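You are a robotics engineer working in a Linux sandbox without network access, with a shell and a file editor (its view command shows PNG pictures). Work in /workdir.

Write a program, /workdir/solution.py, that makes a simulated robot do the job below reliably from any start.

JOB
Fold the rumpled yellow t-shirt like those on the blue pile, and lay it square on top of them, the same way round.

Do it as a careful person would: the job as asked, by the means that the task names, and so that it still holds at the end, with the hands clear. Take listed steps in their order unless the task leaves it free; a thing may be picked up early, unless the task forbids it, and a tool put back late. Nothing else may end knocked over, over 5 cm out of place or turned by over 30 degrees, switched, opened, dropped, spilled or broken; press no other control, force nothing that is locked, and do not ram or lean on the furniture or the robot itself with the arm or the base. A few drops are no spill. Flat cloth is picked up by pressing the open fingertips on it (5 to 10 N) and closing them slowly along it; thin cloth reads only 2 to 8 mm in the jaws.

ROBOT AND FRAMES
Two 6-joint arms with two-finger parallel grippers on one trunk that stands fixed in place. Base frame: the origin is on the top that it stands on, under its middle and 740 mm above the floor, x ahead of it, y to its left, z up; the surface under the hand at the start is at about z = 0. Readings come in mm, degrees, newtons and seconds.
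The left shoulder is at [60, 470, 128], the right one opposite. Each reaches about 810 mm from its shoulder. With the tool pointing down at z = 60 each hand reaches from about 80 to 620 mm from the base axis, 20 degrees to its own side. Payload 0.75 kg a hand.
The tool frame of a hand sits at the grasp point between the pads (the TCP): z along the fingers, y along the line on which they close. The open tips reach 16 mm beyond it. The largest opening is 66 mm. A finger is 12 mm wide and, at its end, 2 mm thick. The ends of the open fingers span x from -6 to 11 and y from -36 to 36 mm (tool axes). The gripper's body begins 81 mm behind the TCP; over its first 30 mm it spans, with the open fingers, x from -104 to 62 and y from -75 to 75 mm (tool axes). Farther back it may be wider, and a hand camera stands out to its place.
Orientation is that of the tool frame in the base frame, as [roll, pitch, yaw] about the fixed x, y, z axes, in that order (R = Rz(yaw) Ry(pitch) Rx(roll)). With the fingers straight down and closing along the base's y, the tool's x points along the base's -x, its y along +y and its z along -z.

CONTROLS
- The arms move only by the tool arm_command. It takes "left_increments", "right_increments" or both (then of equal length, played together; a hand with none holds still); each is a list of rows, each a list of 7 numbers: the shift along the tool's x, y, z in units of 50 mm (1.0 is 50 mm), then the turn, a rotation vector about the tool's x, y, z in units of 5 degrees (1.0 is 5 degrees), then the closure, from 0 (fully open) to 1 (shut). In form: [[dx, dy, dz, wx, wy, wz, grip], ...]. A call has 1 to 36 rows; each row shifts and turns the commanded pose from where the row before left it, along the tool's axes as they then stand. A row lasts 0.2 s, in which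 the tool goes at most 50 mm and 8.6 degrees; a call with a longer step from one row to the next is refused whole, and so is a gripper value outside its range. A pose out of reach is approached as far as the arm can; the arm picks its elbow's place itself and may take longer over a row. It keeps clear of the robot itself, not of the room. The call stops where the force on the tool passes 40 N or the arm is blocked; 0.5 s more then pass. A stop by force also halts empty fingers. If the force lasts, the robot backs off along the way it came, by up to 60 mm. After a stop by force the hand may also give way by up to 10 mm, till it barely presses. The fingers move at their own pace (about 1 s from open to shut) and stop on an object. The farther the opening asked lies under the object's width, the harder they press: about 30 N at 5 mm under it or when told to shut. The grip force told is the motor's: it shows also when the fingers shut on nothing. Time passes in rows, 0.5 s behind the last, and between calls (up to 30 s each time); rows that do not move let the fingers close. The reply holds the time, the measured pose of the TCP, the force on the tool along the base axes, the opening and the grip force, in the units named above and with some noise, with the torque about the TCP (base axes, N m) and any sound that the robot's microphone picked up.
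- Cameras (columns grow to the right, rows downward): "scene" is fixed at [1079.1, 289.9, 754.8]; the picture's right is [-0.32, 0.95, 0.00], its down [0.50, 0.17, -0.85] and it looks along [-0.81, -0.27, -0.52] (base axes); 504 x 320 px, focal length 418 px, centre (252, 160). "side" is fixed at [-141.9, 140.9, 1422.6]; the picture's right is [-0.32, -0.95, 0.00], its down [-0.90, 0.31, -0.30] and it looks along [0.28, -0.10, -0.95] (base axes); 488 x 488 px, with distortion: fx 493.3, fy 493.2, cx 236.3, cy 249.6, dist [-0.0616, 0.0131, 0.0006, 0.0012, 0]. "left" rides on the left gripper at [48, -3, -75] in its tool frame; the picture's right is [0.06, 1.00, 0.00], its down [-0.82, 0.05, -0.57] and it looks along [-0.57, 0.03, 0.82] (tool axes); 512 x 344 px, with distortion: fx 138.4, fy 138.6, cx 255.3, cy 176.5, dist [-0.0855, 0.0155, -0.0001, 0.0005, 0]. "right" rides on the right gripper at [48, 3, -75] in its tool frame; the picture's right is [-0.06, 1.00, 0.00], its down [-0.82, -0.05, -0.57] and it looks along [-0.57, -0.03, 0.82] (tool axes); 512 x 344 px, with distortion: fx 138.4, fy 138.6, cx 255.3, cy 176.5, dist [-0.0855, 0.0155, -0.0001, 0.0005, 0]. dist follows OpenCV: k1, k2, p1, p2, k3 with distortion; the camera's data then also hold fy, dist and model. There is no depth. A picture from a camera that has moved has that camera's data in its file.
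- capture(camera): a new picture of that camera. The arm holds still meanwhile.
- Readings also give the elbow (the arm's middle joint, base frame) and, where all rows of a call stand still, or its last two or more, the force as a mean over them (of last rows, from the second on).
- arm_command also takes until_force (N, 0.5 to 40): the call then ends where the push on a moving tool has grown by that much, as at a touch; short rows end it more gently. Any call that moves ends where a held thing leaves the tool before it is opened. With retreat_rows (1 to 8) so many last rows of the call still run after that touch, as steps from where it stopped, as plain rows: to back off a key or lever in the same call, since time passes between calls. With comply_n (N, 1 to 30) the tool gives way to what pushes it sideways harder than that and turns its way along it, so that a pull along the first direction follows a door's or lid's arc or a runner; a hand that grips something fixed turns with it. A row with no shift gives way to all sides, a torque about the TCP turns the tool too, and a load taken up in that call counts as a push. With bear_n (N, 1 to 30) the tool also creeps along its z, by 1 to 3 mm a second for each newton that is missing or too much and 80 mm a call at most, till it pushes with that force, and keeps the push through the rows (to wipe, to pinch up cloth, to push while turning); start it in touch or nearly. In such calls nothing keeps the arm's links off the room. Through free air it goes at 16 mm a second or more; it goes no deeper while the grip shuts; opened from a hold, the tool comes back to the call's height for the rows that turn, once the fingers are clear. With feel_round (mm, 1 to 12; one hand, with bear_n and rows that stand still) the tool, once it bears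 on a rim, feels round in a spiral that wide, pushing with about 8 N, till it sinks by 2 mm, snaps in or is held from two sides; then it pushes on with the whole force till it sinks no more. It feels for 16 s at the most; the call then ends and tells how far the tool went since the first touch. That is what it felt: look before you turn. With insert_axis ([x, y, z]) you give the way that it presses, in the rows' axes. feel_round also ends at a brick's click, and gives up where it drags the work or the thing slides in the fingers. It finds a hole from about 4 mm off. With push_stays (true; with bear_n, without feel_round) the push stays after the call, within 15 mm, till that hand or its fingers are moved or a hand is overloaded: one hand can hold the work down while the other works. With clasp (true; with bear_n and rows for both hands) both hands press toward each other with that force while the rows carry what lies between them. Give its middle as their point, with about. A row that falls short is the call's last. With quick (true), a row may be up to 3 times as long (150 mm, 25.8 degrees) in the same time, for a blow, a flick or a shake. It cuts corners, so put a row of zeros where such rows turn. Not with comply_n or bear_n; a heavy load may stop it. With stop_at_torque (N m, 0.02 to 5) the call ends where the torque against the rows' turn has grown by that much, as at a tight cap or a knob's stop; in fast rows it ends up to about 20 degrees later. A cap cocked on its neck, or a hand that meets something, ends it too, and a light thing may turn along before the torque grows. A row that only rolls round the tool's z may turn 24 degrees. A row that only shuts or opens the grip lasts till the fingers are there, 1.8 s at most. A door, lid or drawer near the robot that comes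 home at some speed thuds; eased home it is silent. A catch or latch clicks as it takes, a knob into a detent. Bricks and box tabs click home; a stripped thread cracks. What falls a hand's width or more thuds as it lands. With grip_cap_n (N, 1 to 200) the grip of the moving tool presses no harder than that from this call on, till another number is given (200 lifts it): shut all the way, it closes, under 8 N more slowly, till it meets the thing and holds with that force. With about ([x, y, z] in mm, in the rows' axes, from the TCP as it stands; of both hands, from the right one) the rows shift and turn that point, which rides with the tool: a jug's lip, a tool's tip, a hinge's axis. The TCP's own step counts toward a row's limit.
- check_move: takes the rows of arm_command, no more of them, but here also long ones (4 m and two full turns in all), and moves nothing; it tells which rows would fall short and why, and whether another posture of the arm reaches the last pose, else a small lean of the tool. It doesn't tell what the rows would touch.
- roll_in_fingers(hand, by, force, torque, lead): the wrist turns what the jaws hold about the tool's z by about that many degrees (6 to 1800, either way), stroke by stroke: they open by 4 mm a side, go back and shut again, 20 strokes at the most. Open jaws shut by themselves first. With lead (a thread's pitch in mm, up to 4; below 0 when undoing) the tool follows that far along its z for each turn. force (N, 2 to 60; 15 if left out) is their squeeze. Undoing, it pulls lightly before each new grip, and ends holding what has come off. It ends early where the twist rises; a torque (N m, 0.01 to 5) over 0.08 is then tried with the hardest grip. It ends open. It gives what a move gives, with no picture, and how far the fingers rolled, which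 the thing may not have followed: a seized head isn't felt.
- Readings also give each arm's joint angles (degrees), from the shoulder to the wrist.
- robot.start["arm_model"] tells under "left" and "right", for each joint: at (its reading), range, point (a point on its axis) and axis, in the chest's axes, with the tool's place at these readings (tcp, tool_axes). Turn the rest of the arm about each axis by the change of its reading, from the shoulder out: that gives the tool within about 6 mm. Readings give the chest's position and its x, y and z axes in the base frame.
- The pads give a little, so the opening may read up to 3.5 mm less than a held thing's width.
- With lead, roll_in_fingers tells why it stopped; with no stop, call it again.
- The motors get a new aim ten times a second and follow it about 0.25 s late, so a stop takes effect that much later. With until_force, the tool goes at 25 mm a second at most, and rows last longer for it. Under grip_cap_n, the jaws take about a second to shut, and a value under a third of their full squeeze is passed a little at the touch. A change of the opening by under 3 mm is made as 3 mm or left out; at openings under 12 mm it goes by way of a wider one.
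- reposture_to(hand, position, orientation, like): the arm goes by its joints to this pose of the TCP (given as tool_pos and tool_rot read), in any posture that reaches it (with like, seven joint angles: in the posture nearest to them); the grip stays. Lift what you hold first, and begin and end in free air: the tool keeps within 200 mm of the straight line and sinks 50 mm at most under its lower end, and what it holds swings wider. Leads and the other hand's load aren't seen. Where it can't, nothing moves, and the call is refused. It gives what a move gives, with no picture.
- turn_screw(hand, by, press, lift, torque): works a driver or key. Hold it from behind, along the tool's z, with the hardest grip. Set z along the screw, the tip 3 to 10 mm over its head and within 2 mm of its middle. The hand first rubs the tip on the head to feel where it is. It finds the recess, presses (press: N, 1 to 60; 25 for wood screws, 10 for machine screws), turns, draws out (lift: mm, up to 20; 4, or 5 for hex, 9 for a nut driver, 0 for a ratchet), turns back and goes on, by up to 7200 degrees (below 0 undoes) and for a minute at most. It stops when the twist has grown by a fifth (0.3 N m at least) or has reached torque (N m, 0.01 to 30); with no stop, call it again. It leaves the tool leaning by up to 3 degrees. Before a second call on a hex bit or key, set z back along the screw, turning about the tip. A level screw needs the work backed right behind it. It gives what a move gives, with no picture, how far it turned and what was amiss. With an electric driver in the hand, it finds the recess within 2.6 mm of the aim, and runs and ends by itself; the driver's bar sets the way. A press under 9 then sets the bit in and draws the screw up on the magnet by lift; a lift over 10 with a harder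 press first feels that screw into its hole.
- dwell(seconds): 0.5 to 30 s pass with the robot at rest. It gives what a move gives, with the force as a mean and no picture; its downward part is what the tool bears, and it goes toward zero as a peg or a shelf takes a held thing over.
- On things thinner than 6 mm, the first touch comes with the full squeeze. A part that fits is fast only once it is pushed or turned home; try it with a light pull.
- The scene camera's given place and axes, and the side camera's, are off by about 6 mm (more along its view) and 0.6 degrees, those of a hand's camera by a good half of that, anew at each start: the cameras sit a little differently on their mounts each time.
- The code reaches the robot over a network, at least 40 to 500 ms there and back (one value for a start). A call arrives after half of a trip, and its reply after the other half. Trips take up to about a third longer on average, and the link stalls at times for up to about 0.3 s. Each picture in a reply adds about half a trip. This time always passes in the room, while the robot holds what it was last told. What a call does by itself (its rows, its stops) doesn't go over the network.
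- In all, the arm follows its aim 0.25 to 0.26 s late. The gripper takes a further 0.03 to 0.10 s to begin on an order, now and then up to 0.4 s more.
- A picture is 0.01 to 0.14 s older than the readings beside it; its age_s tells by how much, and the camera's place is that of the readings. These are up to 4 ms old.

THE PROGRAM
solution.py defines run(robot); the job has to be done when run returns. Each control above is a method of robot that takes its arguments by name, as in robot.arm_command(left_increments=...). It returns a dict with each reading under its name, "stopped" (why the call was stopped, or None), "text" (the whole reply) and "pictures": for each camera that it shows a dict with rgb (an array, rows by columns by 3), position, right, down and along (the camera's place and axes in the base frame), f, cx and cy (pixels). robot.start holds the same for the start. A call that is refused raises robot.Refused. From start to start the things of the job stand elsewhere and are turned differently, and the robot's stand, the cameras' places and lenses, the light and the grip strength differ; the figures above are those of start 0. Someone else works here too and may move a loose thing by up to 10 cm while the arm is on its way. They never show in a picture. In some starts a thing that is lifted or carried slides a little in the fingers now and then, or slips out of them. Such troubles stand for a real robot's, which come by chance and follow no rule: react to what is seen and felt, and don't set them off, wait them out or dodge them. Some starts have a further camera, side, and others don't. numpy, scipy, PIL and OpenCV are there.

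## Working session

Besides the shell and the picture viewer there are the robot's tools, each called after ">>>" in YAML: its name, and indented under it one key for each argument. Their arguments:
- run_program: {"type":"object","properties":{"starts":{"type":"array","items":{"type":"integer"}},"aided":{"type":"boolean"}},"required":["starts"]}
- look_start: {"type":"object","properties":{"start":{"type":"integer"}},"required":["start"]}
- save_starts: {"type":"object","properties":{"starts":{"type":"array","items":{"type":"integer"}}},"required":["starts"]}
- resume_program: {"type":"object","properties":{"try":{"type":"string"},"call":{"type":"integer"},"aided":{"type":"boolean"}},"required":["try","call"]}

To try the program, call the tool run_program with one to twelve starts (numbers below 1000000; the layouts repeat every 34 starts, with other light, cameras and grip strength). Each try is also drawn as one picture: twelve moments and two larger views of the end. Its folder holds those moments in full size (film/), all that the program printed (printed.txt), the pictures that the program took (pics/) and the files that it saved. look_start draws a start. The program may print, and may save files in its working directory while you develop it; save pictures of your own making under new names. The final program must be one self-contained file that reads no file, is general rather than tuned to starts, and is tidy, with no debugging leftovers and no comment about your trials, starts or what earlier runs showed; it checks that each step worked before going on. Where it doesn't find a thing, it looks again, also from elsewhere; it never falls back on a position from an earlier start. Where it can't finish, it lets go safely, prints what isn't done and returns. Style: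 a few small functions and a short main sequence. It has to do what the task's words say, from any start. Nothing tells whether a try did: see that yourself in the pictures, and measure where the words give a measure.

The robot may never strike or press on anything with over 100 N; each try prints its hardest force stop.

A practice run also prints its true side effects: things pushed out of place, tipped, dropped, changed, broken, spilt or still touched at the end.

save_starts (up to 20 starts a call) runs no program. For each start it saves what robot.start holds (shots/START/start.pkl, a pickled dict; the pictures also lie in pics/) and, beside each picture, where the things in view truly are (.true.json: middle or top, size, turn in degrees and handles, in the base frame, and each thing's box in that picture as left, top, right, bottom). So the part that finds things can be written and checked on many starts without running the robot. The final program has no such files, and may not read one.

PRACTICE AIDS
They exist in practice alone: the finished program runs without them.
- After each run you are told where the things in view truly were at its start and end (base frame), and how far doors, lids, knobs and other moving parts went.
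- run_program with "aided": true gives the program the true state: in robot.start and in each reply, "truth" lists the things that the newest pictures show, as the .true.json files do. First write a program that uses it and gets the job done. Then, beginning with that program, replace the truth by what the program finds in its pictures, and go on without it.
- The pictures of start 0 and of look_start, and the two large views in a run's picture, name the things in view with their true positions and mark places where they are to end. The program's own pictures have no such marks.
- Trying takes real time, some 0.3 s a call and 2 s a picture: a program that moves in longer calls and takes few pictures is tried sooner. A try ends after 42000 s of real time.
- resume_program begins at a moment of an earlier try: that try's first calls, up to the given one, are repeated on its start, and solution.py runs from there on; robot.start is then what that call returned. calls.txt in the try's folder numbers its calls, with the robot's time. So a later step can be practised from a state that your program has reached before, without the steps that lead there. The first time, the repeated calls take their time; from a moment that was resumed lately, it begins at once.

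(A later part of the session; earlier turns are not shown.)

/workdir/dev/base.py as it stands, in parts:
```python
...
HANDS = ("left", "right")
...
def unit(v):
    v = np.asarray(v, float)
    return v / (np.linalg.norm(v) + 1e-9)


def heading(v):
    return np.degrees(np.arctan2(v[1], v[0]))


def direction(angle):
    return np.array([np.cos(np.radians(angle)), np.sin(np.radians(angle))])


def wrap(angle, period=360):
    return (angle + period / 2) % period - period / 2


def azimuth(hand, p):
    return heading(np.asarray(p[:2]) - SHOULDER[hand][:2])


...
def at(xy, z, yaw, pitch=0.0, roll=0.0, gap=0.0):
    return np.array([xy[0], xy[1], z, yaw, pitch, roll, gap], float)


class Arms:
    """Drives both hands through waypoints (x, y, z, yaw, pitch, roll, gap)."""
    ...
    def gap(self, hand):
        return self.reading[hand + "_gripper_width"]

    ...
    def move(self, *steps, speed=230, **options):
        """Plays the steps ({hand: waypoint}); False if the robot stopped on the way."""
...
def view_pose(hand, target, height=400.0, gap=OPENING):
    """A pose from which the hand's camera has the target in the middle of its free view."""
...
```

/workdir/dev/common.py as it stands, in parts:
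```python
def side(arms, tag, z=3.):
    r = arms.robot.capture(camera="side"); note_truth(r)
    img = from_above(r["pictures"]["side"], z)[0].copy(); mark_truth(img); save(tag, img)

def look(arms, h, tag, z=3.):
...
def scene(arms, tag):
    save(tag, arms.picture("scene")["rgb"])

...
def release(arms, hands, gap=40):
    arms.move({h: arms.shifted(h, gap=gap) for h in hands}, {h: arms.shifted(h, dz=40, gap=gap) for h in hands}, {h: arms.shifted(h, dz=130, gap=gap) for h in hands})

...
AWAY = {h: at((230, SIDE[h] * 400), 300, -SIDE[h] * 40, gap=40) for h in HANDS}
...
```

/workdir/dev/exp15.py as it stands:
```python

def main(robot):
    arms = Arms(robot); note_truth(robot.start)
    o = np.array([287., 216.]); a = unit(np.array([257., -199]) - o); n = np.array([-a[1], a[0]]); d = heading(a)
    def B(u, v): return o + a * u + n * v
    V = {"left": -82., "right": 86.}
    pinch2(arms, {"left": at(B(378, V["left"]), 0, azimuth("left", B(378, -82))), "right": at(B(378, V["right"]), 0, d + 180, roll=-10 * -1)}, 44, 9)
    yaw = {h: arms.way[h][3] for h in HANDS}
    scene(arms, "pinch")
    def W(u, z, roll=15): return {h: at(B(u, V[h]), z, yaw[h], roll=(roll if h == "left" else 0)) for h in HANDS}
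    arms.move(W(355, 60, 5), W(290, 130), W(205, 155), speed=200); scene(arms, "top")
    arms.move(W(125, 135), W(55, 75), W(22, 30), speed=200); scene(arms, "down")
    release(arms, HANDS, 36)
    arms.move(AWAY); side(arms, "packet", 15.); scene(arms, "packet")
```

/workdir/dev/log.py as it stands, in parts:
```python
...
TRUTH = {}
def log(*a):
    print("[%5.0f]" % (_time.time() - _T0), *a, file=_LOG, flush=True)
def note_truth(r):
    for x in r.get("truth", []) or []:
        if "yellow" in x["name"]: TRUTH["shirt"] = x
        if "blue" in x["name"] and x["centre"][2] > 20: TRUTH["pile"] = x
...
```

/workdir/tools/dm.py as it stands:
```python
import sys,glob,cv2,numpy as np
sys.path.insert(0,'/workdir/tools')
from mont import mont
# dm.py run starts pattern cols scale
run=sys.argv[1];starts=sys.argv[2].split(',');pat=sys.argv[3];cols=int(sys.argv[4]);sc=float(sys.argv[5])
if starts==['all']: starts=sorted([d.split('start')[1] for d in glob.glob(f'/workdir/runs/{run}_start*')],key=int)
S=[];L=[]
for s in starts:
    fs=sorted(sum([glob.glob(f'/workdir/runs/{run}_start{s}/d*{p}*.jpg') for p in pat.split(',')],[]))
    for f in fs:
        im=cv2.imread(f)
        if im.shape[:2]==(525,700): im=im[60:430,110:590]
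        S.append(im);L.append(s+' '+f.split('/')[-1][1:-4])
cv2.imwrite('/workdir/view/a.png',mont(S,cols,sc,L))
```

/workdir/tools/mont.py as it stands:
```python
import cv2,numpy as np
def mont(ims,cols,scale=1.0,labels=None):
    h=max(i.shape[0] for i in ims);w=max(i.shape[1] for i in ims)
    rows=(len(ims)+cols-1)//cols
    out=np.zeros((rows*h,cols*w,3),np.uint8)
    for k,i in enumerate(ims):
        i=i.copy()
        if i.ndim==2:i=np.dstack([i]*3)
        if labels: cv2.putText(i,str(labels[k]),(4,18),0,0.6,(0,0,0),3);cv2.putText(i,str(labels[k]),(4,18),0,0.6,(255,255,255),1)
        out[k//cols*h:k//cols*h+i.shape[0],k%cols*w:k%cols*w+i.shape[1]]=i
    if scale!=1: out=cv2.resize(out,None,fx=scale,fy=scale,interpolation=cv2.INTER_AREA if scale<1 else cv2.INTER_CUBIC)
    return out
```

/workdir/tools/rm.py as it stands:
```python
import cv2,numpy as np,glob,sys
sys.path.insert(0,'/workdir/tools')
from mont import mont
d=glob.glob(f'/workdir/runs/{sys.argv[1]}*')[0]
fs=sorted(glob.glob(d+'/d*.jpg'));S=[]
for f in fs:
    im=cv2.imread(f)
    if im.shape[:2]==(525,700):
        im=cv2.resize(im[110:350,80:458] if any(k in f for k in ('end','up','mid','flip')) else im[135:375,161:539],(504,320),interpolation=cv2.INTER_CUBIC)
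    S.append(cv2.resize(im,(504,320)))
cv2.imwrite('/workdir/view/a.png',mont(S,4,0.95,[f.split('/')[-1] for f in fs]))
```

```bash
cd /workdir; sed -i "s/if 'end' in f else/if any(k in f for k in ('end','up','mid','flip')) else/" tools/rm.py; python3 tools/rm.py 024; cut -c1-700 runs/024_start119/log.txt; tail -1 runs/024_start119/calls.txt
```

```text
[  167] t=179.9 | l [440, 201, 68] e[2, 9, 5] w45.2 F[1, -1, 2]  
[  172] t=181.6 | l [436, 184, 33] e[-2, -8, 9] w44.3 F[-2, -2, 14]  
[  215] t=187.9 | l [437, 190, 22] e[-1, -2, -1] w7.9 F[-1, -2, 11]  
[  215] pinched {'left': 7.9}
[  234] t=190.6 | l [440, 235, 85] e[-3, 3, -15] w5.9 F[1, -1, -2]  
[  241] truth [[308.0, 69.0, 2.0], [423.0, 259.0, 67.0], [381.0, 155.0, 10.0], [296.0, 113.0, 2.0]] [367.0, 240.0, 24.0] 0.32 93.0
[  255] t=193.7 | l [456, 322, 100] e[2, 1, 0] w5.9 F[7, -3, 0]  
[  263] truth [[334.0, 123.0, 3.0], [440.0, 346.0, 80.0], [403.0, 233.0, 24.0], [316.0, 167.0, 2.0]] [377.0, 316.0, 52.0] 0.33 108.0
[  280] t=197.1 | l [466, 423, 81] e[0, -2, 10] w5.9 F[0, -1, 2]  
[  292] t=198.8 | l [467, 425, 188] e[1, 1, -13] w36.0 F[0, 0, -2]  
[  295] t=202.7 | l [147, -42, 313] e[-2, 3, -2] w39.1 F[1, -2, 1]  
[  296] truth [[348.0, 205.0, 2.0], [454.0, 449.0, 47.0], [407.0, 313.0, 47.0], [330.0, 251.0, 3.0]] [384.0, 408.0, 43.0] 0.36 76.0
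[  296] {'name': 'yellow t-shirt', 'centre': [445.0, 300.0, 43.0], 'corners': [[453.0, 466.0, 44.0], [305.0, 224.0, 15.0], [440.0, 164.0, 27.0], [580.0, 320.0, 56.0]], 'top_z': 76.0, 'own_corners': [[348.0, 205.0, 2.0], [454.0, 449.0, 47.0], [407.0, 313.0, 47.0], [330.0, 251.0, 3.0]], 'lies_open': 0.36, 'neck': [384.0, 408.0, 43.0]} {'name': 'folded blue t-shirt', 'centre': [441.0, 346.0, 31.0], 'size': [189.0, 229.0, 21.0], 'yaw': 48.0, 'tilt': 0, 'foot_top_z': [21.0, 42.0]}
95 203.7 s capture
```

View /workdir/view/a.png

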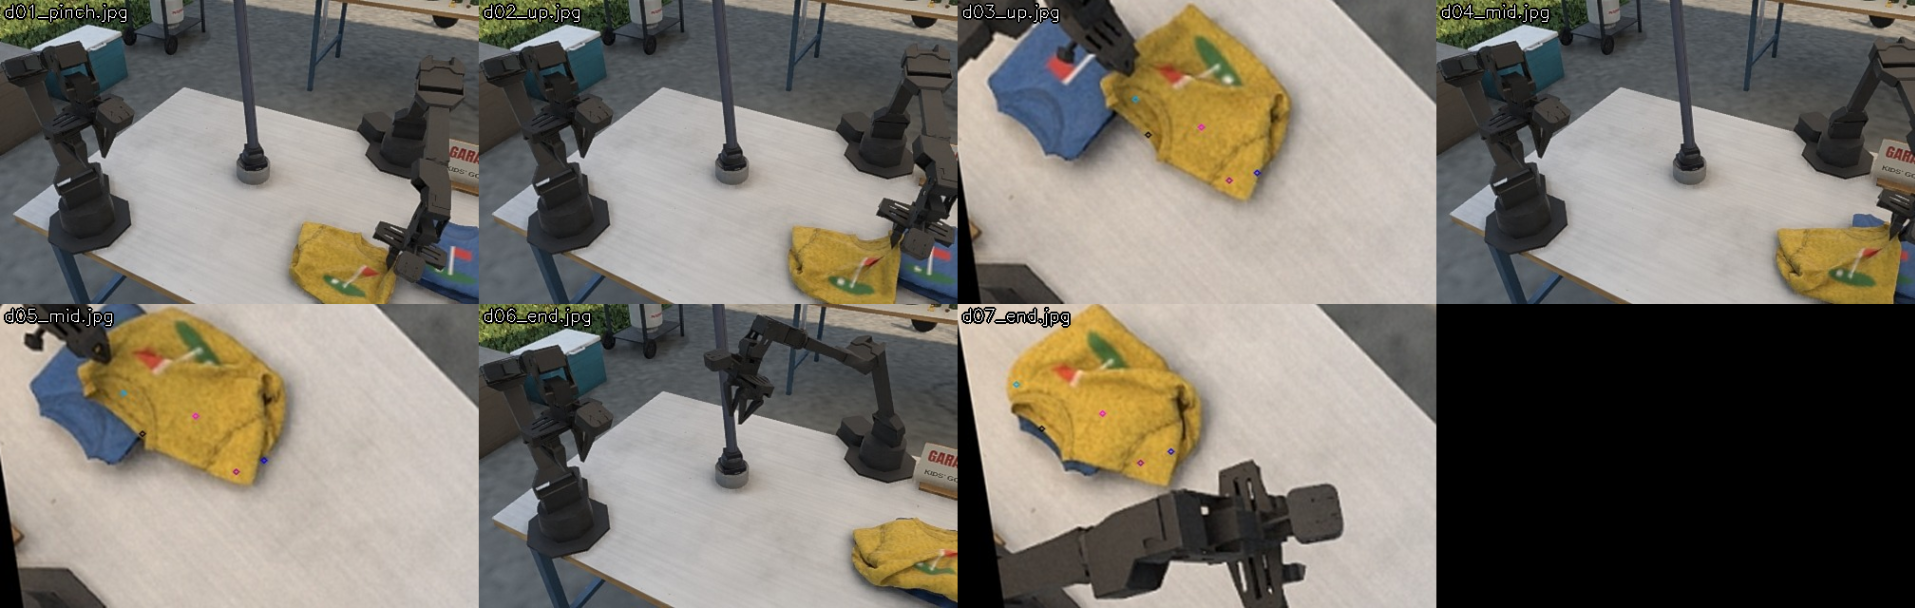

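```bash
cd /workdir
cat dev/base.py dev/log.py dev/common.py dev/exp15.py > solution.py; python3 tools/fake.py 119 700
```

```text
0, 0] w3.0 F[1, 0, 1] | r [348, -167, 22] e[0, 0, 0] w3.0 F[0, 0, 1]  ['']
[    0] pinched {'left': 3, 'right': 3}
[    0] t=8.6 | l [186, 17, 174] e[0, 0, 4] w3.0 F[1, 0, 1] | r [357, 4, 175] e[0, 0, 4] w3.0 F[0, 0, 1]  ['']
[    0] t=10.9 | l [200, 199, 47] e[0, 0, 2] w3.0 F[1, 0, 1] | r [367, 178, 43] e[0, 0, 2] w3.0 F[0, 0, 1]  ['']
[    0] t=12.4 | l [200, 199, 176] e[0, 0, 1] w36.0 F[1, 0, 1] | r [366, 177, 171] e[0, 0, 1] w36.0 F[0, 0, 1]  ['']
[    0] t=16.3 | l [230, 400, 316] e[0, 0, 0] w40.0 F[1, 0, 1] | r [230, -400, 316] e[0, 0, 0] w40.0 F[0, 0, 1]  ['']
[    0] truth [[222.0, -2.0, 2.0], [278.0, 71.0, 2.0], [284.0, 111.0, 1.0], [158.0, -23.0, 1.0]] [162.0, 154.0, 2.0] 0.2 73.0
```

>>> resume_program:
  try: "017_start119"
  call: 54
  aided: true

```text
start 119: the program ran to its end; ended at 148 s after 12 calls; force stops 0; side effects: none; picture: runs/025_start119/film.png
truly, at the start (base frame, mm): yellow t-shirt middle [202.0, 60.0, 28.0], its own corners (two of the hem, then the upper outer ends) [[222.0, -2.0, 2.0], [278.0, 71.0, 2.0], [284.0, 111.0, 1.0], [158.0, -23.0, 1.0]], the middle of its top edge [162.0, 154.0, 2.0], 20% lying open; folded blue t-shirt middle [441.0, 344.0, 31.0], turned 46.0 degrees; folded blue t-shirt middle [448.0, 349.0, 10.0], turned 44.0 degrees; sale sign middle [262.0, 587.0, 71.0], turned 45.0 degrees
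truly, at the end (base frame, mm): yellow t-shirt middle [280.0, 166.0, 16.0], its own corners (two of the hem, then the upper outer ends) [[269.0, 208.0, 10.0], [342.0, 213.0, 9.0], [248.0, 248.0, 8.0], [306.0, 233.0, 12.0]], the middle of its top edge [285.0, 156.0, 17.0], 25% lying open; sale sign middle [262.0, 587.0, 71.0], turned 45.0 degrees; folded blue t-shirt middle [441.0, 344.0, 31.0], turned 46.0 degrees; folded blue t-shirt middle [448.0, 349.0, 10.0], turned 44.0 degrees
```

```bash
cd /workdir; python3 tools/rm.py 025; cut -c1-200 runs/025_start119/log.txt; tail -1 runs/025_start119/calls.txt
```

```text
[    2] t=130.0 | l [181, -155, 66] e[4, -4, 6] w43.9 F[0, -2, 2] | r [350, -168, 69] e[1, -1, 9] w44.8 F[1, 0, 3]  
[    5] t=131.7 | l [180, -150, 20] e[3, 1, -1] w43.9 F[-1, 10, 2] | r [350, -167, 26] e[2, 1, 5] w44.8 F[0, 0, 2]  
[   23] t=134.2 | l [187, -157, 20] e[10, -6, -1] w4.7 F[-2, 12, 9] | r [347, -162, 21] e[-1, 5, 0] w3.4 F[0, 2, 11]  
[   23] pinched {'left': 4.7, 'right': 3.4}
[   47] t=137.4 | l [184, 13, 152] e[-2, -4, -18] w4.3 F[1, -8, 1] | r [350, 2, 166] e[-7, -2, -5] w3.2 F[-6, -10, -3]  
[   71] t=140.5 | l [198, 196, 44] e[-1, -3, -1] w4.3 F[2, -5, 0] | r [368, 178, 39] e[1, 0, -3] w3.2 F[-3, -4, 2]  
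[   92] t=142.7 | l [198, 202, 169] e[-2, 3, -7] w36.4 F[-1, 0, -4] | r [369, 178, 151] e[3, 1, -19] w36.4 F[5, 9, -1]  
[   97] t=146.8 | l [227, 398, 318] e[-3, -2, 2] w39.4 F[0, 0, -3] | r [231, -399, 331] e[1, 1, 15] w39.2 F[2, 0, 3]  
[   97] truth [[269.0, 208.0, 10.0], [342.0, 213.0, 9.0], [248.0, 248.0, 8.0], [306.0, 233.0, 12.0]] [285.0, 156.0, 17.0] 0.25 57.0
66 147.9 s capture
```

View /workdir/view/a.png

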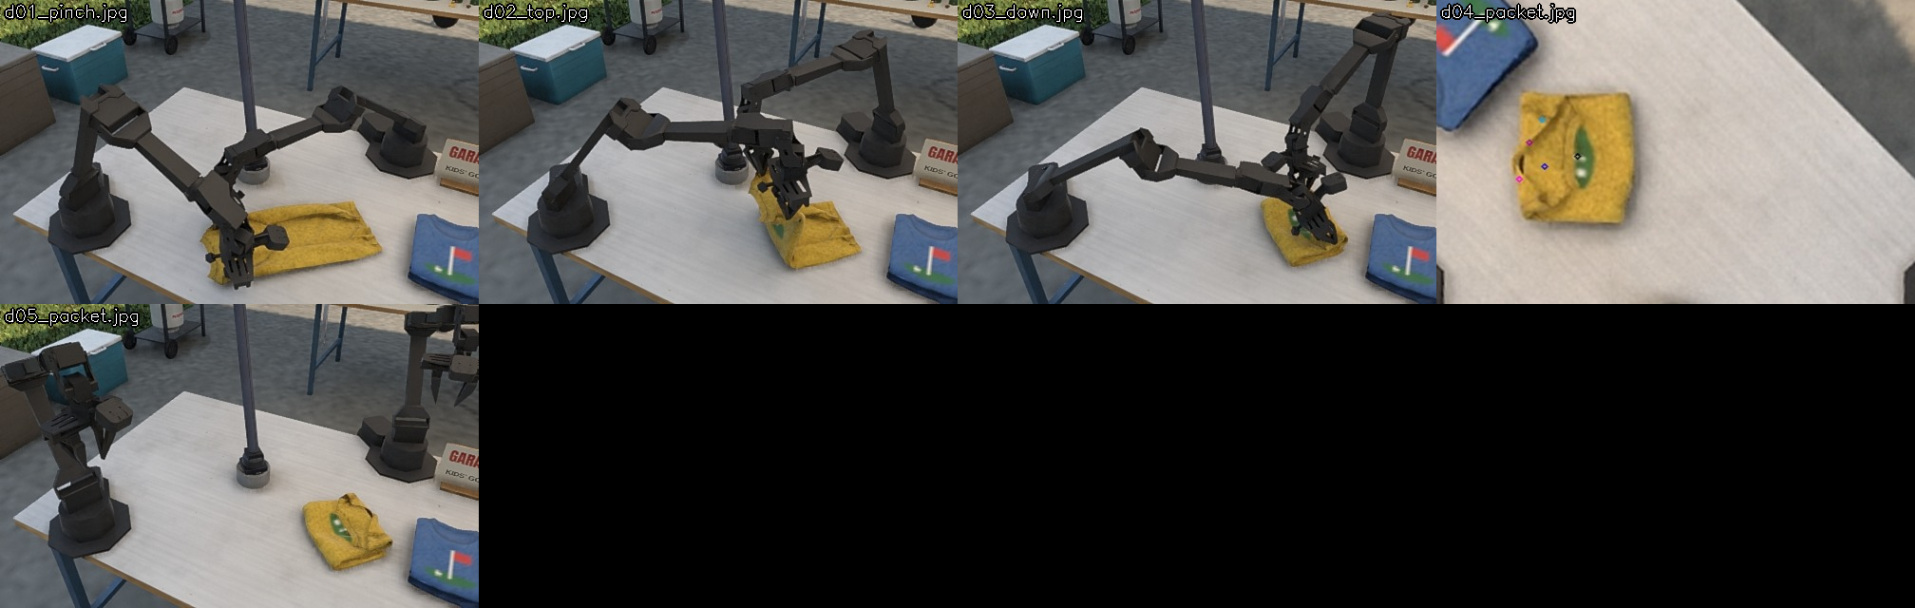

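```bash
cd /workdir
cat >> dev/common.py <<'E'

def straddle(arms, goals, gap=48, z0=0):
    """goals: {hand: (edge point, inward direction, yaw, pitch)}"""
    def W(h, z, g, tilt=15):
        p, inward, yaw, pitch = goals[h]
        return at(p + inward * 12, z0 + z, yaw, pitch, tilt * np.sign(direction(yaw + 90) @ inward), g)
    arms.move({h: W(h, 95, gap) for h in goals}, {h: W(h, 45, gap) for h in goals})
    arms.move({**{h: W(h, 9, gap) for h in goals}, "speed": 70})
    arms.move({**{h: W(h, 9, gap) for h in goals}, "rows": 3}, bear_n=8)
    arms.move({**{h: W(h, 4, 0) for h in goals}, "rows": 5}, {"rows": 2})
    log("straddled", {h: arms.gap(h) for h in goals})
E
cat > dev/exp16.py <<'E'

def main(robot):
    arms = Arms(robot); note_truth(robot.start)
    pile, cdir = np.array([441., 344]), direction(136)
    a = unit([-21., -205]); n = np.array([-a[1], a[0]]); edge = np.array([266., -4])
    V = {"left": 82., "right": -82.}; yaw = heading(n)
    def W(c, turn, z, gap=0, roll=0):
        return {h: at(c + direction(yaw + turn) * V[h], z, yaw + turn, pitch=-12 * np.sign(V[h]), roll=roll, gap=gap) for h in HANDS}
    g = edge + a * 12
    straddle(arms, {h: (edge + n * V[h], a, yaw, -12 * np.sign(V[h])) for h in HANDS}); scene(arms, "pinch")
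    turn = wrap(heading(-cdir) - heading(a))
    centre = pile - 300 * direction(80); end = centre - cdir * 92
    arms.move(W(g + a * 20, 0, 80), W(g + a * 80, 0, 180), W(g + a * 90, 0, 240), speed=170); scene(arms, "hang")
    arms.move(W(end + cdir * 240, turn, 230), speed=150); scene(arms, "hang")
    arms.move(W(end + cdir * 235, turn, 195), W(end + cdir * 130, turn, 135), W(end + cdir * 45, turn, 70), W(end, turn, 22), speed=150); scene(arms, "lay")
    release(arms, HANDS, 36)
    arms.move(AWAY); side(arms, "flip", 15.); scene(arms, "flip")
E
cat dev/base.py dev/log.py dev/common.py dev/exp16.py > solution.py; python3 tools/fake.py 119 100
```

```text
0, 2.0], [278.0, 71.0, 2.0], [284.0, 111.0, 1.0], [158.0, -23.0, 1.0]] [162.0, 154.0, 2.0] 0.2 73.0
```

>>> resume_program:
  try: "018_start119"
  call: 66
  aided: true

```text
start 119: the program ran to its end; ended at 183 s after 15 calls; force stops 0; side effects: none; picture: runs/026_start119/film.png
truly, at the start (base frame, mm): yellow t-shirt middle [202.0, 60.0, 28.0], its own corners (two of the hem, then the upper outer ends) [[222.0, -2.0, 2.0], [278.0, 71.0, 2.0], [284.0, 111.0, 1.0], [158.0, -23.0, 1.0]], the middle of its top edge [162.0, 154.0, 2.0], 20% lying open; folded blue t-shirt middle [441.0, 344.0, 31.0], turned 46.0 degrees; folded blue t-shirt middle [448.0, 349.0, 10.0], turned 44.0 degrees; sale sign middle [262.0, 587.0, 71.0], turned 45.0 degrees
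truly, at the end (base frame, mm): yellow t-shirt middle [412.0, 42.0, 13.0], its own corners (two of the hem, then the upper outer ends) [[273.0, 43.0, 7.0], [403.0, 161.0, 8.0], [383.0, 50.0, 5.0], [370.0, 79.0, 6.0]], the middle of its top edge [347.0, 134.0, 2.0], 31% lying open; sale sign middle [262.0, 587.0, 71.0], turned 45.0 degrees; folded blue t-shirt middle [441.0, 344.0, 31.0], turned 46.0 degrees; folded blue t-shirt middle [448.0, 349.0, 10.0], turned 44.0 degrees
```

```bash
cd /workdir; python3 tools/rm.py 026; cut -c1-200 runs/026_start119/log.txt; tail -1 runs/026_start119/calls.txt
```

```text
[    2] t=153.3 | l [355, -16, 58] e[5, 4, -2] w48.1 F[1, -2, 2] | r [182, -2, 65] e[2, 1, 4] w48.1 F[1, 1, 3]  
[    8] t=154.8 | l [352, -20, 24] e[2, 1, 0] w48.1 F[1, -1, 2] | r [182, -2, 26] e[2, 1, 2] w47.7 F[-1, 1, 7]  
[   20] t=156.3 | l [351, -20, 23] e[1, 0, -1] w48.4 F[0, 2, 8] | r [182, -2, 26] e[2, 1, 2] w47.3 F[1, 4, 11]  
[  112] t=164.2 | l [346, -28, 23] e[-4, -7, 4] w7.2 F[1, -1, 8] | r [182, -3, 26] e[1, 0, 6] w7.4 F[0, -1, 12]  
[  112] straddled {'left': 7.2, 'right': 7.4}
[  146] t=167.6 | l [334, -103, 225] e[-1, 1, -27] w7.0 F[6, -9, 2] | r [167, -94, 241] e[-4, 3, -15] w5.0 F[1, 0, -3]  
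[  175] t=171.5 | l [342, 212, 250] e[0, -1, 4] w6.7 F[5, -5, 2] | r [218, 83, 247] e[-4, -4, 2] w4.9 F[-1, 0, 1]  
[  213] t=175.8 | l [512, 54, 48] e[0, 5, 10] w6.7 F[2, -1, 2] | r [396, -74, 45] e[1, 3, 7] w4.9 F[0, 0, 2]  
[  233] t=178.1 | l [508, 51, 148] e[-2, 1, -19] w35.6 F[1, 0, -2] | r [395, -78, 149] e[-1, -1, -18] w35.8 F[0, 1, -3]  
[  236] t=181.8 | l [225, 396, 330] e[-5, -4, 14] w38.7 F[3, -2, 4] | r [232, -396, 325] e[2, 4, 9] w38.9 F[0, 2, -2]  
[  237] truth [[273.0, 43.0, 7.0], [403.0, 161.0, 8.0], [383.0, 50.0, 5.0], [370.0, 79.0, 6.0]] [347.0, 134.0, 2.0] 0.31 38.0
81 182.8 s capture
```

View /workdir/view/a.png

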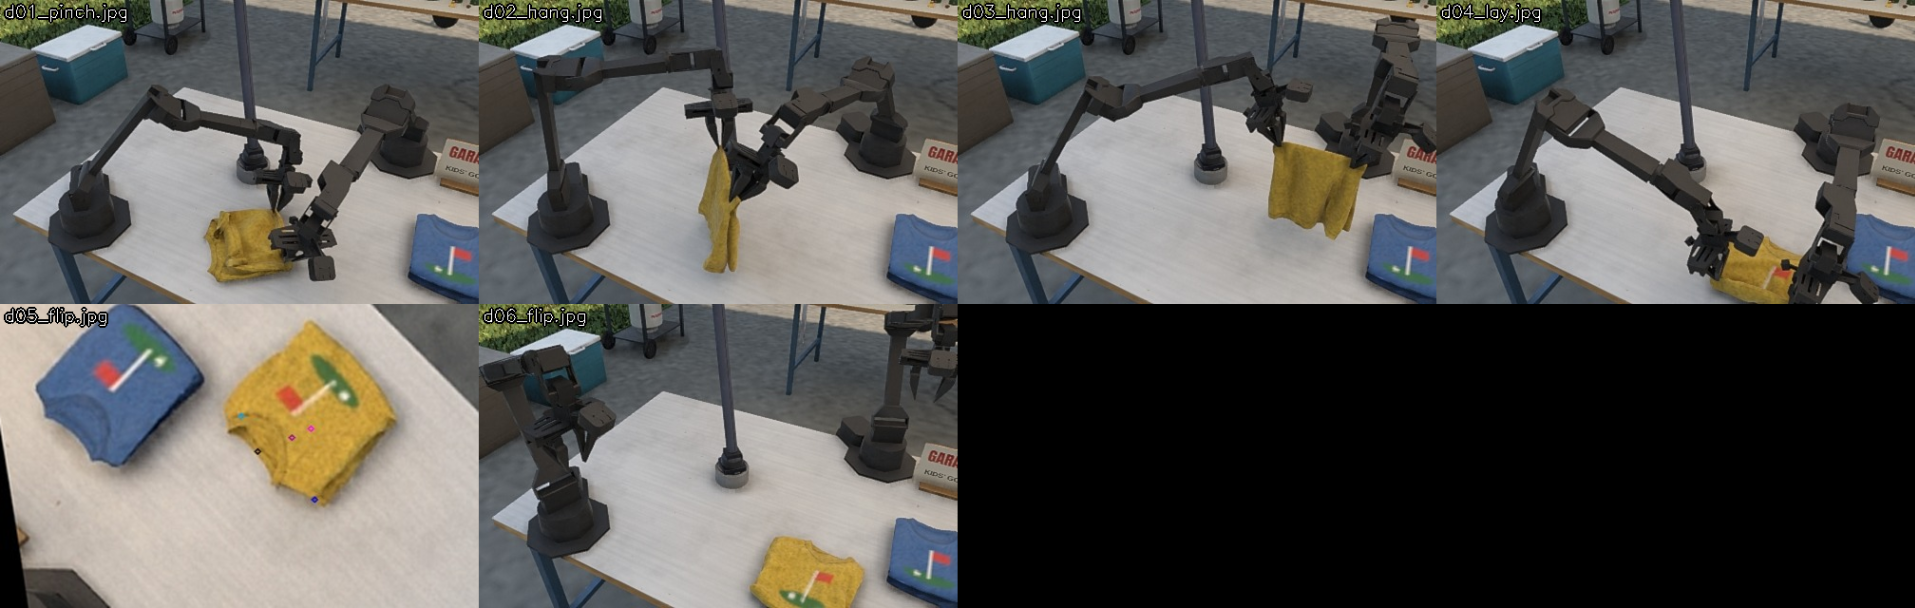

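```bash
cd /workdir
cat > dev/exp14.py <<'E'

def main(robot):
    arms = Arms(robot); note_truth(robot.start)
    pile, cdir = np.array([441., 344]), direction(136); nn = direction(46)
    h = "left"; e = np.array([440., 160]); yaw = -44; g = e - nn * 12
    straddle(arms, {h: (e, -nn, yaw, 0)}); scene(arms, "pinch")
    end = pile + cdir * 44 + nn * 78; d = unit(end - g)
    arms.move({h: at(g + d * 5, 45, yaw, roll=-15)}, {h: at(g + d * 45, 75, yaw, roll=-15)}, speed=100); side(arms, "up")
    arms.move({h: at(g + d * 150, 75, yaw, roll=-15)}, speed=100); scene(arms, "mid");  side(arms, "mid")
    arms.move({h: at(end - d * 25, 70, yaw, roll=-15)}, {h: at(end, 52, yaw, roll=-15)}, speed=100)
    release(arms, [h], 36)
    arms.move({h: view_pose(h, pile, 200)}); look(arms, h, "endL", 60.)
    arms.move({h: at((150, -50), 300, -80, gap=40)}); scene(arms, "end"); side(arms, "end", 60.)
    log(TRUTH["shirt"], TRUTH["pile"])
E
cat dev/base.py dev/log.py dev/common.py dev/exp14.py > solution.py; python3 tools/fake.py 119 100; sed -i 's/im\[110:350,80:458\]/im[85:325,80:458]/' tools/rm.py
```

```text
189.0, 229.0, 21.0], 'yaw': 46.0, 'tilt': 0, 'foot_top_z': [21.0, 42.0], 'box': [22, 121, 94, 220]}
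```

>>> resume_program:
  try: "026_start119"
  call: 81
  aided: true

```text
start 119: the program ran to its end; ended at 210 s after 17 calls; force stops 0; side effects: none; picture: runs/027_start119/film.png
truly, at the start (base frame, mm): yellow t-shirt middle [202.0, 60.0, 28.0], its own corners (two of the hem, then the upper outer ends) [[222.0, -2.0, 2.0], [278.0, 71.0, 2.0], [284.0, 111.0, 1.0], [158.0, -23.0, 1.0]], the middle of its top edge [162.0, 154.0, 2.0], 20% lying open; folded blue t-shirt middle [441.0, 344.0, 31.0], turned 46.0 degrees; folded blue t-shirt middle [448.0, 349.0, 10.0], turned 44.0 degrees; sale sign middle [262.0, 587.0, 71.0], turned 45.0 degrees
truly, at the end (base frame, mm): yellow t-shirt middle [464.0, 315.0, 46.0], its own corners (two of the hem, then the upper outer ends) [[328.0, 262.0, 16.0], [440.0, 444.0, 44.0], [427.0, 311.0, 47.0], [408.0, 326.0, 48.0]], the middle of its top edge [389.0, 410.0, 43.0], 33% lying open
```

```bash
cd /workdir; python3 tools/rm.py 027; cut -c1-700 runs/027_start119/log.txt; tail -1 runs/027_start119/calls.txt
```

```text
[  290] t=186.1 | l [442, 158, 64] e[7, 3, 3] w47.7 F[1, -1, 2]  
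[  295] t=187.7 | l [437, 154, 25] e[2, 0, 1] w47.9 F[1, -1, 3]  
[  309] t=189.2 | l [436, 154, 22] e[2, 0, -2] w47.5 F[2, 1, 13]  
[  336] t=191.5 | l [432, 148, 23] e[-3, -7, 4] w7.6 F[4, -3, 11]  
[  336] straddled {'left': 7.6}
[  364] t=194.2 | l [438, 199, 73] e[-2, 0, -17] w6.1 F[7, -5, -1]  
[  368] truth [[284.0, 64.0, 10.0], [414.0, 221.0, 45.0], [394.0, 96.0, 5.0], [376.0, 119.0, 6.0]] [365.0, 194.0, 17.0] 0.31 83.0
[  393] t=196.9 | l [452, 301, 86] e[1, -2, -4] w6.1 F[7, -3, -1]  
[  408] truth [[307.0, 154.0, 11.0], [426.0, 320.0, 58.0], [415.0, 198.0, 13.0], [396.0, 214.0, 18.0]] [375.0, 287.0, 43.0] 0.31 96.0
[  447] t=200.7 | l [467, 431, 78] e[1, -3, 10] w6.3 F[0, -1, 2]  
[  468] t=202.4 | l [467, 436, 188] e[0, 2, -10] w36.4 F[0, 0, -3]  
[  472] t=204.1 | l [470, 336, 222] e[-1, 1, 6] w66.1 F[-7, 2, -3]  
[  473] truth [[328.0, 262.0, 16.0], [440.0, 444.0, 44.0], [427.0, 311.0, 47.0], [408.0, 326.0, 48.0]] [389.0, 410.0, 43.0] 0.33 75.0
[  475] t=208.3 | l [145, -42, 315] e[-4, 2, 0] w39.8 F[-2, 10, -5]  
[  477] truth [[328.0, 262.0, 16.0], [440.0, 444.0, 44.0], [427.0, 311.0, 47.0], [408.0, 326.0, 48.0]] [389.0, 410.0, 43.0] 0.33 75.0
[  477] {'name': 'yellow t-shirt', 'centre': [464.0, 315.0, 46.0], 'corners': [[451.0, 472.0, 49.0], [325.0, 252.0, 12.0], [477.0, 179.0, 47.0], [593.0, 342.0, 38.0]], 'top_z': 75.0, 'own_corners': [[328.0, 262.0, 16.0], [440.0, 444.0, 44.0], [427.0, 311.0, 47.0], [408.0, 326.0, 48.0]], 'lies_open': 0.33, 'neck': [389.0, 410.0, 43.0]} {'name': 'folded blue t-shirt', 'centre': [442.0, 364.0, 31.0], 'size': [189.0, 229.0, 21.0], 'yaw': 53.0, 'tilt': 0, 'foot_top_z': [21.0, 42.0]}
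98 209.3 s capture
```

View /workdir/view/a.png

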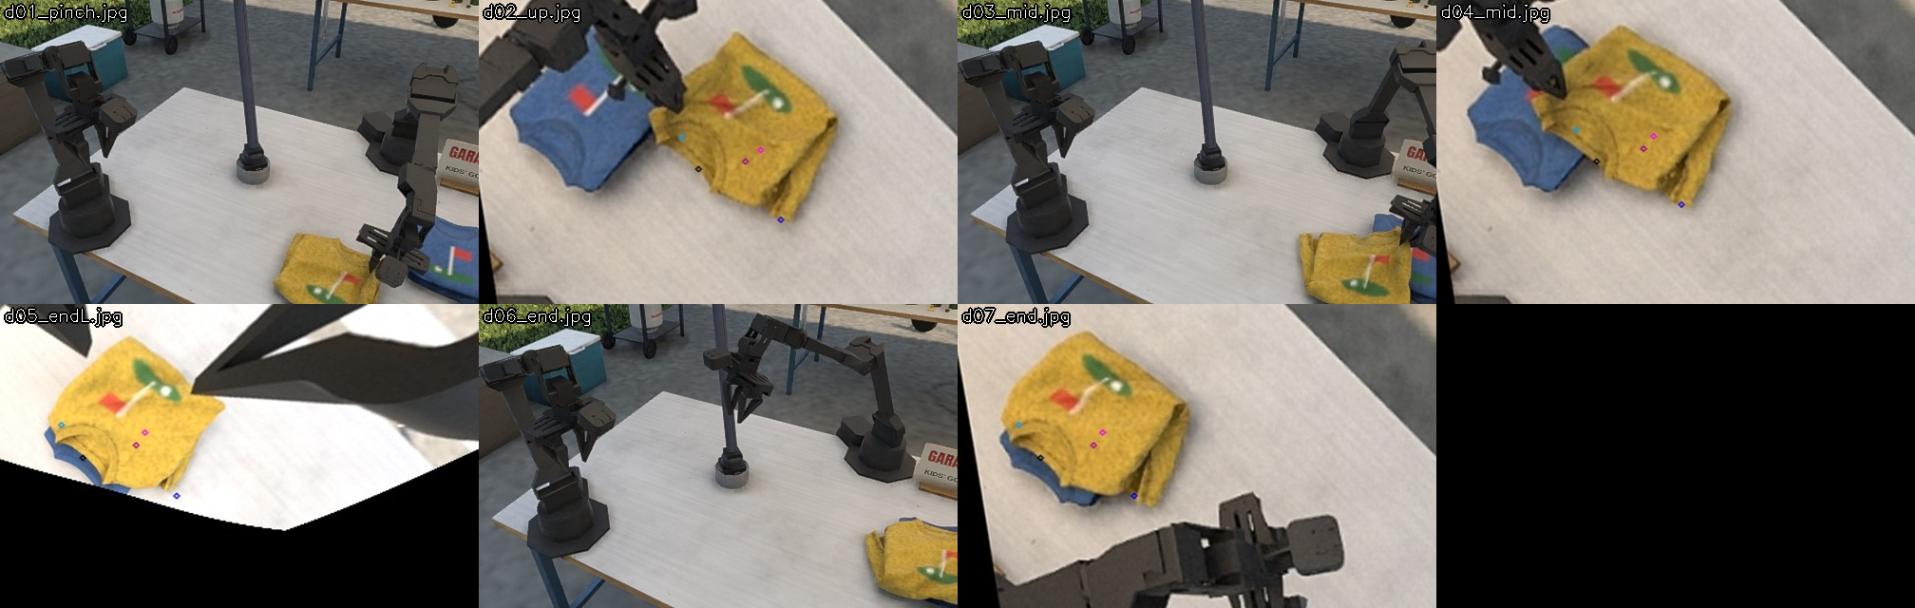

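```bash
cd /workdir
cat >> dev/common.py <<'E'

def push(arms, h, centre, way, dist, tilt):
    yaw = azimuth(h, centre) + wrap(heading(way) - azimuth(h, centre), 180); pitch = tilt * np.sign(direction(yaw) @ way)
    def W(s, z): return at(centre + way * s, z, yaw, pitch, gap=66)
    arms.move({h: W(-135, 110)}, {h: W(-135, 40)}); arms.move({h: W(-125, 10), "speed": 80})
    n = int(dist / 100) + 1
    for k in range(n): arms.move({h: W(-100 + dist * (k + 1) / n, 10)}, speed=100)
    arms.move({h: W(-125 + dist, 20)}, {h: W(-135 + dist, 120)})
E
cat > dev/exp17.py <<'E'

def main(robot):
    arms = Arms(robot); note_truth(robot.start)
    home, cdir, nn = np.array([444., 346]), direction(135), direction(45)
    push(arms, "left", home, -nn, 190, 8); arms.move(AWAY); side(arms, "upPile", 41.); log(TRUTH["pile"])
    pile = np.array(TRUTH["pile"]["centre"][:2]); cdir = direction(TRUTH["pile"]["yaw"] + 90); nn = direction(TRUTH["pile"]["yaw"])
    a = unit([-21., -205]); n = np.array([-a[1], a[0]]); edge = np.array([266., -4])
    V = {"left": 82., "right": -82.}; yaw = heading(n)
    def W(c, turn, z, gap=0, roll=0):
        return {h: at(c + direction(yaw + turn) * V[h], z, yaw + turn, pitch=-12 * np.sign(V[h]), roll=roll, gap=gap) for h in HANDS}
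    g = edge + a * 12
    straddle(arms, {h: (edge + n * V[h], a, yaw, -12 * np.sign(V[h])) for h in HANDS})
    turn = wrap(heading(-cdir) - heading(a)); end = pile - cdir * 92
    arms.move(W(g + a * 20, 0, 80), W(g + a * 80, 0, 180), W(g + a * 80, 0, 270), speed=170)
    arms.move(W(end + cdir * 200, turn, 270), speed=150); scene(arms, "hang")
    arms.move(W(end + cdir * 205, turn, 240), W(end + cdir * 120, turn, 180), W(end + cdir * 45, turn, 112), W(end, turn, 60), speed=130); scene(arms, "lay")
    release(arms, HANDS, 36)
    arms.move(AWAY); side(arms, "flip", 55.); scene(arms, "flip"); log(TRUTH["pile"])
    pile = np.array(TRUTH["pile"]["centre"][:2])
    push(arms, "left", pile, nn, (home - pile) @ nn, 30)
    arms.move({"left": at((150, -50), 300, -80, gap=40)}); scene(arms, "end"); side(arms, "end", 60.)
    log(TRUTH["shirt"], TRUTH["pile"])
E
cat dev/base.py dev/log.py dev/common.py dev/exp17.py > solution.py; python3 tools/fake.py 119 400
```

```text
crash
.place(h, way[h] + share * (goal[h] - way[h])) for h in hands}
              ~~~~~~~~~~^^^^^^^^^^^^^^^^^^^^^^^^^^^^^^^^^^^^^^^^
  File "/workdir/solution.py", line 117, in place
    turn = attitude(hand, way)
  File "/workdir/solution.py", line 61, in attitude
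    raise ValueError("out of reach: %s %s" % (hand, np.round(pose)))
ValueError: out of reach: right [290. 304. 270.  40.  12.   0.   0.]
```

>>> resume_program:
  try: "018_start119"
  call: 66
  aided: true

```text
start 119: the program ran to its end; ended at 214 s after 28 calls; force stops 0; side effects: none; picture: runs/028_start119/film.png
truly, at the start (base frame, mm): yellow t-shirt middle [202.0, 60.0, 28.0], its own corners (two of the hem, then the upper outer ends) [[222.0, -2.0, 2.0], [278.0, 71.0, 2.0], [284.0, 111.0, 1.0], [158.0, -23.0, 1.0]], the middle of its top edge [162.0, 154.0, 2.0], 20% lying open; folded blue t-shirt middle [441.0, 344.0, 31.0], turned 46.0 degrees; folded blue t-shirt middle [448.0, 349.0, 10.0], turned 44.0 degrees; sale sign middle [262.0, 587.0, 71.0], turned 45.0 degrees
truly, at the end (base frame, mm): yellow t-shirt middle [452.0, 336.0, 55.0], its own corners (two of the hem, then the upper outer ends) [[321.0, 339.0, 46.0], [442.0, 462.0, 51.0], [422.0, 351.0, 46.0], [411.0, 364.0, 50.0]], the middle of its top edge [386.0, 425.0, 43.0], 31% lying open
```

```bash
cd /workdir; python3 tools/rm.py 028; cut -c1-220 runs/028_start119/log.txt; tail -1 runs/028_start119/calls.txt
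```

```text
[    3] t=153.5 | l [540, 444, 56] e[-2, 1, 0] w64.1 F[1, 0, 2]  
[    4] t=154.8 | l [536, 439, 25] e[2, 3, -1] w64.1 F[1, 0, 3]  
[    6] t=157.1 | l [448, 352, 18] e[-1, 1, -8] w64.1 F[7, 0, -3]  
[   10] t=159.0 | l [383, 284, 24] e[1, 0, -2] w64.1 F[6, -1, -2]  
[   12] t=160.8 | l [404, 306, 130] e[-3, -3, -6] w64.1 F[0, -1, -3]  
[   14] t=164.1 | l [231, 398, 319] e[1, -2, 3] w40.3 F[-1, -1, -4] | r [230, -401, 320] e[0, -1, 4] w39.1 F[1, 0, 3]  
[   14] truth [[230.0, -183.0, 26.0], [312.0, -147.0, 34.0], [224.0, -108.0, 21.0], [288.0, -99.0, 13.0]] [257.0, -200.0, 3.0] 0.28 48.0
[   14] {'name': 'folded blue t-shirt', 'centre': [312.0, 202.0, 31.0], 'size': [189.0, 229.0, 21.0], 'yaw': 49.0, 'tilt': 0, 'foot_top_z': [21.0, 42.0]}
[   17] t=168.2 | l [352, -19, 69] e[2, 1, 9] w46.4 F[1, -1, 2] | r [185, -1, 64] e[5, 2, 4] w48.1 F[0, 1, 2]  
[   27] t=169.7 | l [352, -19, 26] e[2, 1, 2] w46.4 F[1, -1, 2] | r [184, -3, 26] e[4, 0, 2] w47.5 F[0, 2, 8]  
[   45] t=171.2 | l [352, -20, 23] e[2, 0, -1] w47.0 F[1, 3, 12] | r [184, -3, 26] e[4, 0, 2] w47.3 F[2, 2, 12]  
[  169] t=179.2 | l [349, -26, 23] e[-1, -6, 4] w7.6 F[-4, 5, 7] | r [184, -3, 26] e[3, 0, 7] w7.0 F[1, 0, 14]  
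[  169] straddled {'left': 7.6, 'right': 7.0}
[  210] t=182.2 | l [334, -97, 256] e[-3, -3, -26] w7.0 F[6, -12, 4] | r [168, -92, 274] e[-3, -5, -12] w5.0 F[0, -5, -4]  
[  260] t=186.4 | l [287, 339, 294] e[1, 2, 8] w6.8 F[3, -2, 2] | r [171, 200, 275] e[-2, 1, -4] w4.7 F[0, 0, 1]  
[  318] t=190.7 | l [434, 213, 82] e[-3, 7, 6] w6.8 F[-6, 4, 0] | r [321, 81, 81] e[-4, 4, 5] w4.5 F[0, 2, 3]  
[  351] t=193.0 | l [438, 206, 195] e[1, 0, -11] w35.8 F[0, 1, -2] | r [324, 75, 182] e[0, 1, -22] w35.5 F[0, 0, -3]  
[  355] t=196.5 | l [232, 394, 326] e[2, -6, 10] w38.9 F[2, -2, 3] | r [233, -397, 329] e[3, 3, 13] w38.5 F[2, 0, 3]  
[  356] truth [[194.0, 200.0, 46.0], [314.0, 324.0, 52.0], [295.0, 213.0, 46.0], [284.0, 226.0, 51.0]] [259.0, 285.0, 43.0] 0.3 79.0
[  357] {'name': 'folded blue t-shirt', 'centre': [312.0, 202.0, 31.0], 'size': [189.0, 229.0, 21.0], 'yaw': 49.0, 'tilt': 0, 'foot_top_z': [21.0, 42.0]}
[  360] t=201.6 | l [220, 94, 59] e[2, 0, 5] w64.3 F[1, -1, 2]  
[  361] t=203.1 | l [222, 102, 24] e[-2, 0, 1] w64.3 F[-1, -1, 2]  
[  375] t=205.4 | l [302, 196, 16] e[-4, 2, -7] w64.3 F[2, -5, -3]  
[  396] t=207.3 | l [368, 266, 23] e[-1, -2, -1] w64.3 F[3, -5, -2]  
[  409] t=209.1 | l [346, 246, 130] e[0, 5, -4] w64.3 F[-1, 1, -4]  
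[  411] t=212.2 | l [155, -51, 306] e[6, -6, -9] w39.6 F[1, -8, 2]  
[  413] truth [[321.0, 339.0, 46.0], [442.0, 462.0, 51.0], [422.0, 351.0, 46.0], [411.0, 364.0, 50.0]] [386.0, 425.0, 43.0] 0.31 79.0
[  413] {'name': 'yellow t-shirt', 'centre': [452.0, 336.0, 55.0], 'corners': [[453.0, 482.0, 50.0], [312.0, 331.0, 53.0], [434.0, 204.0, 61.0], [586.0, 346.0, 60.0]], 'top_z': 79.0, 'own_corners': [[321.0, 339.0, 46.0],
94 213.2 s capture
```

View /workdir/view/a.png

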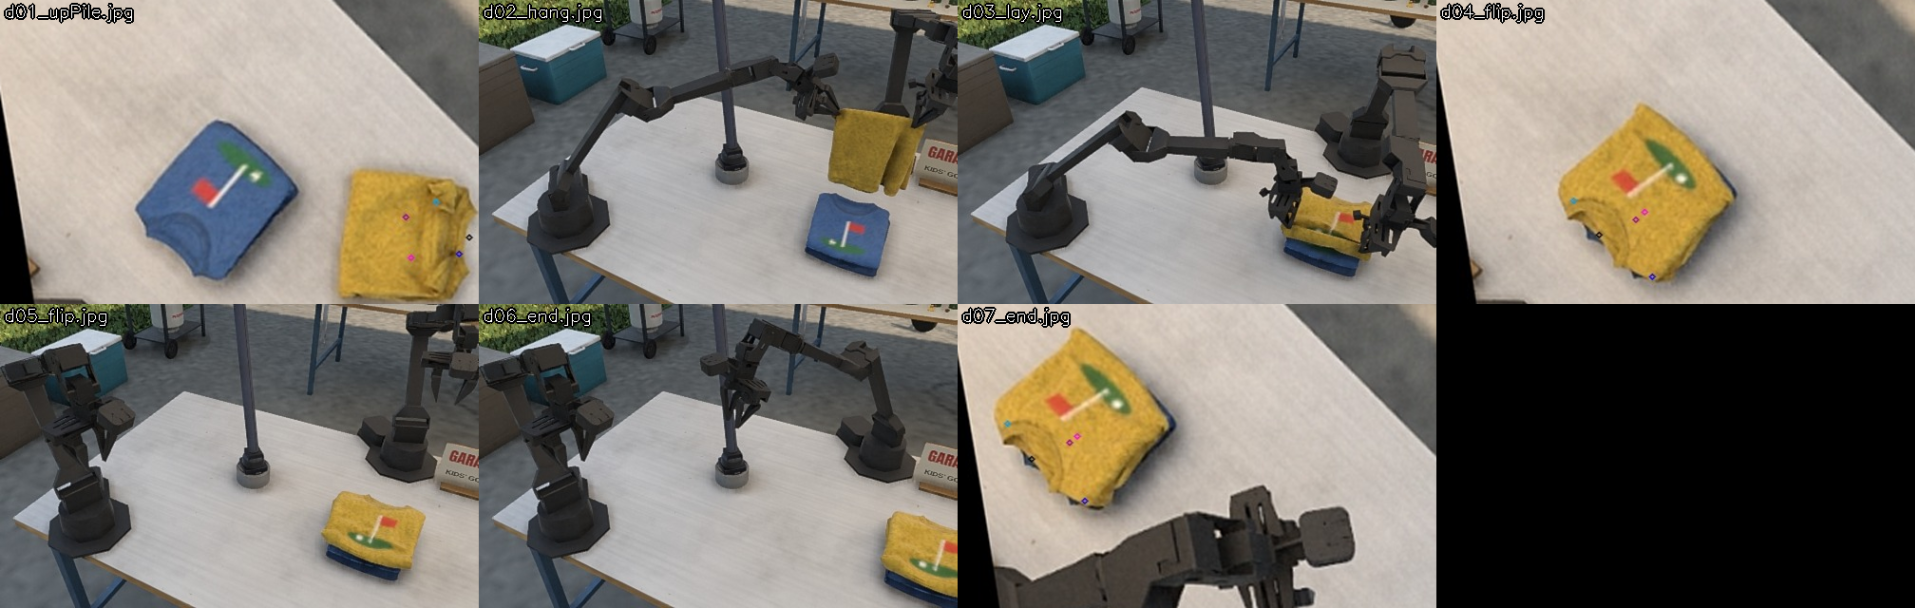

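```bash
cd /workdir
python3 tools/dm.py 008 all diagS,flatS 6 0.62
```

```text
(no output)
```

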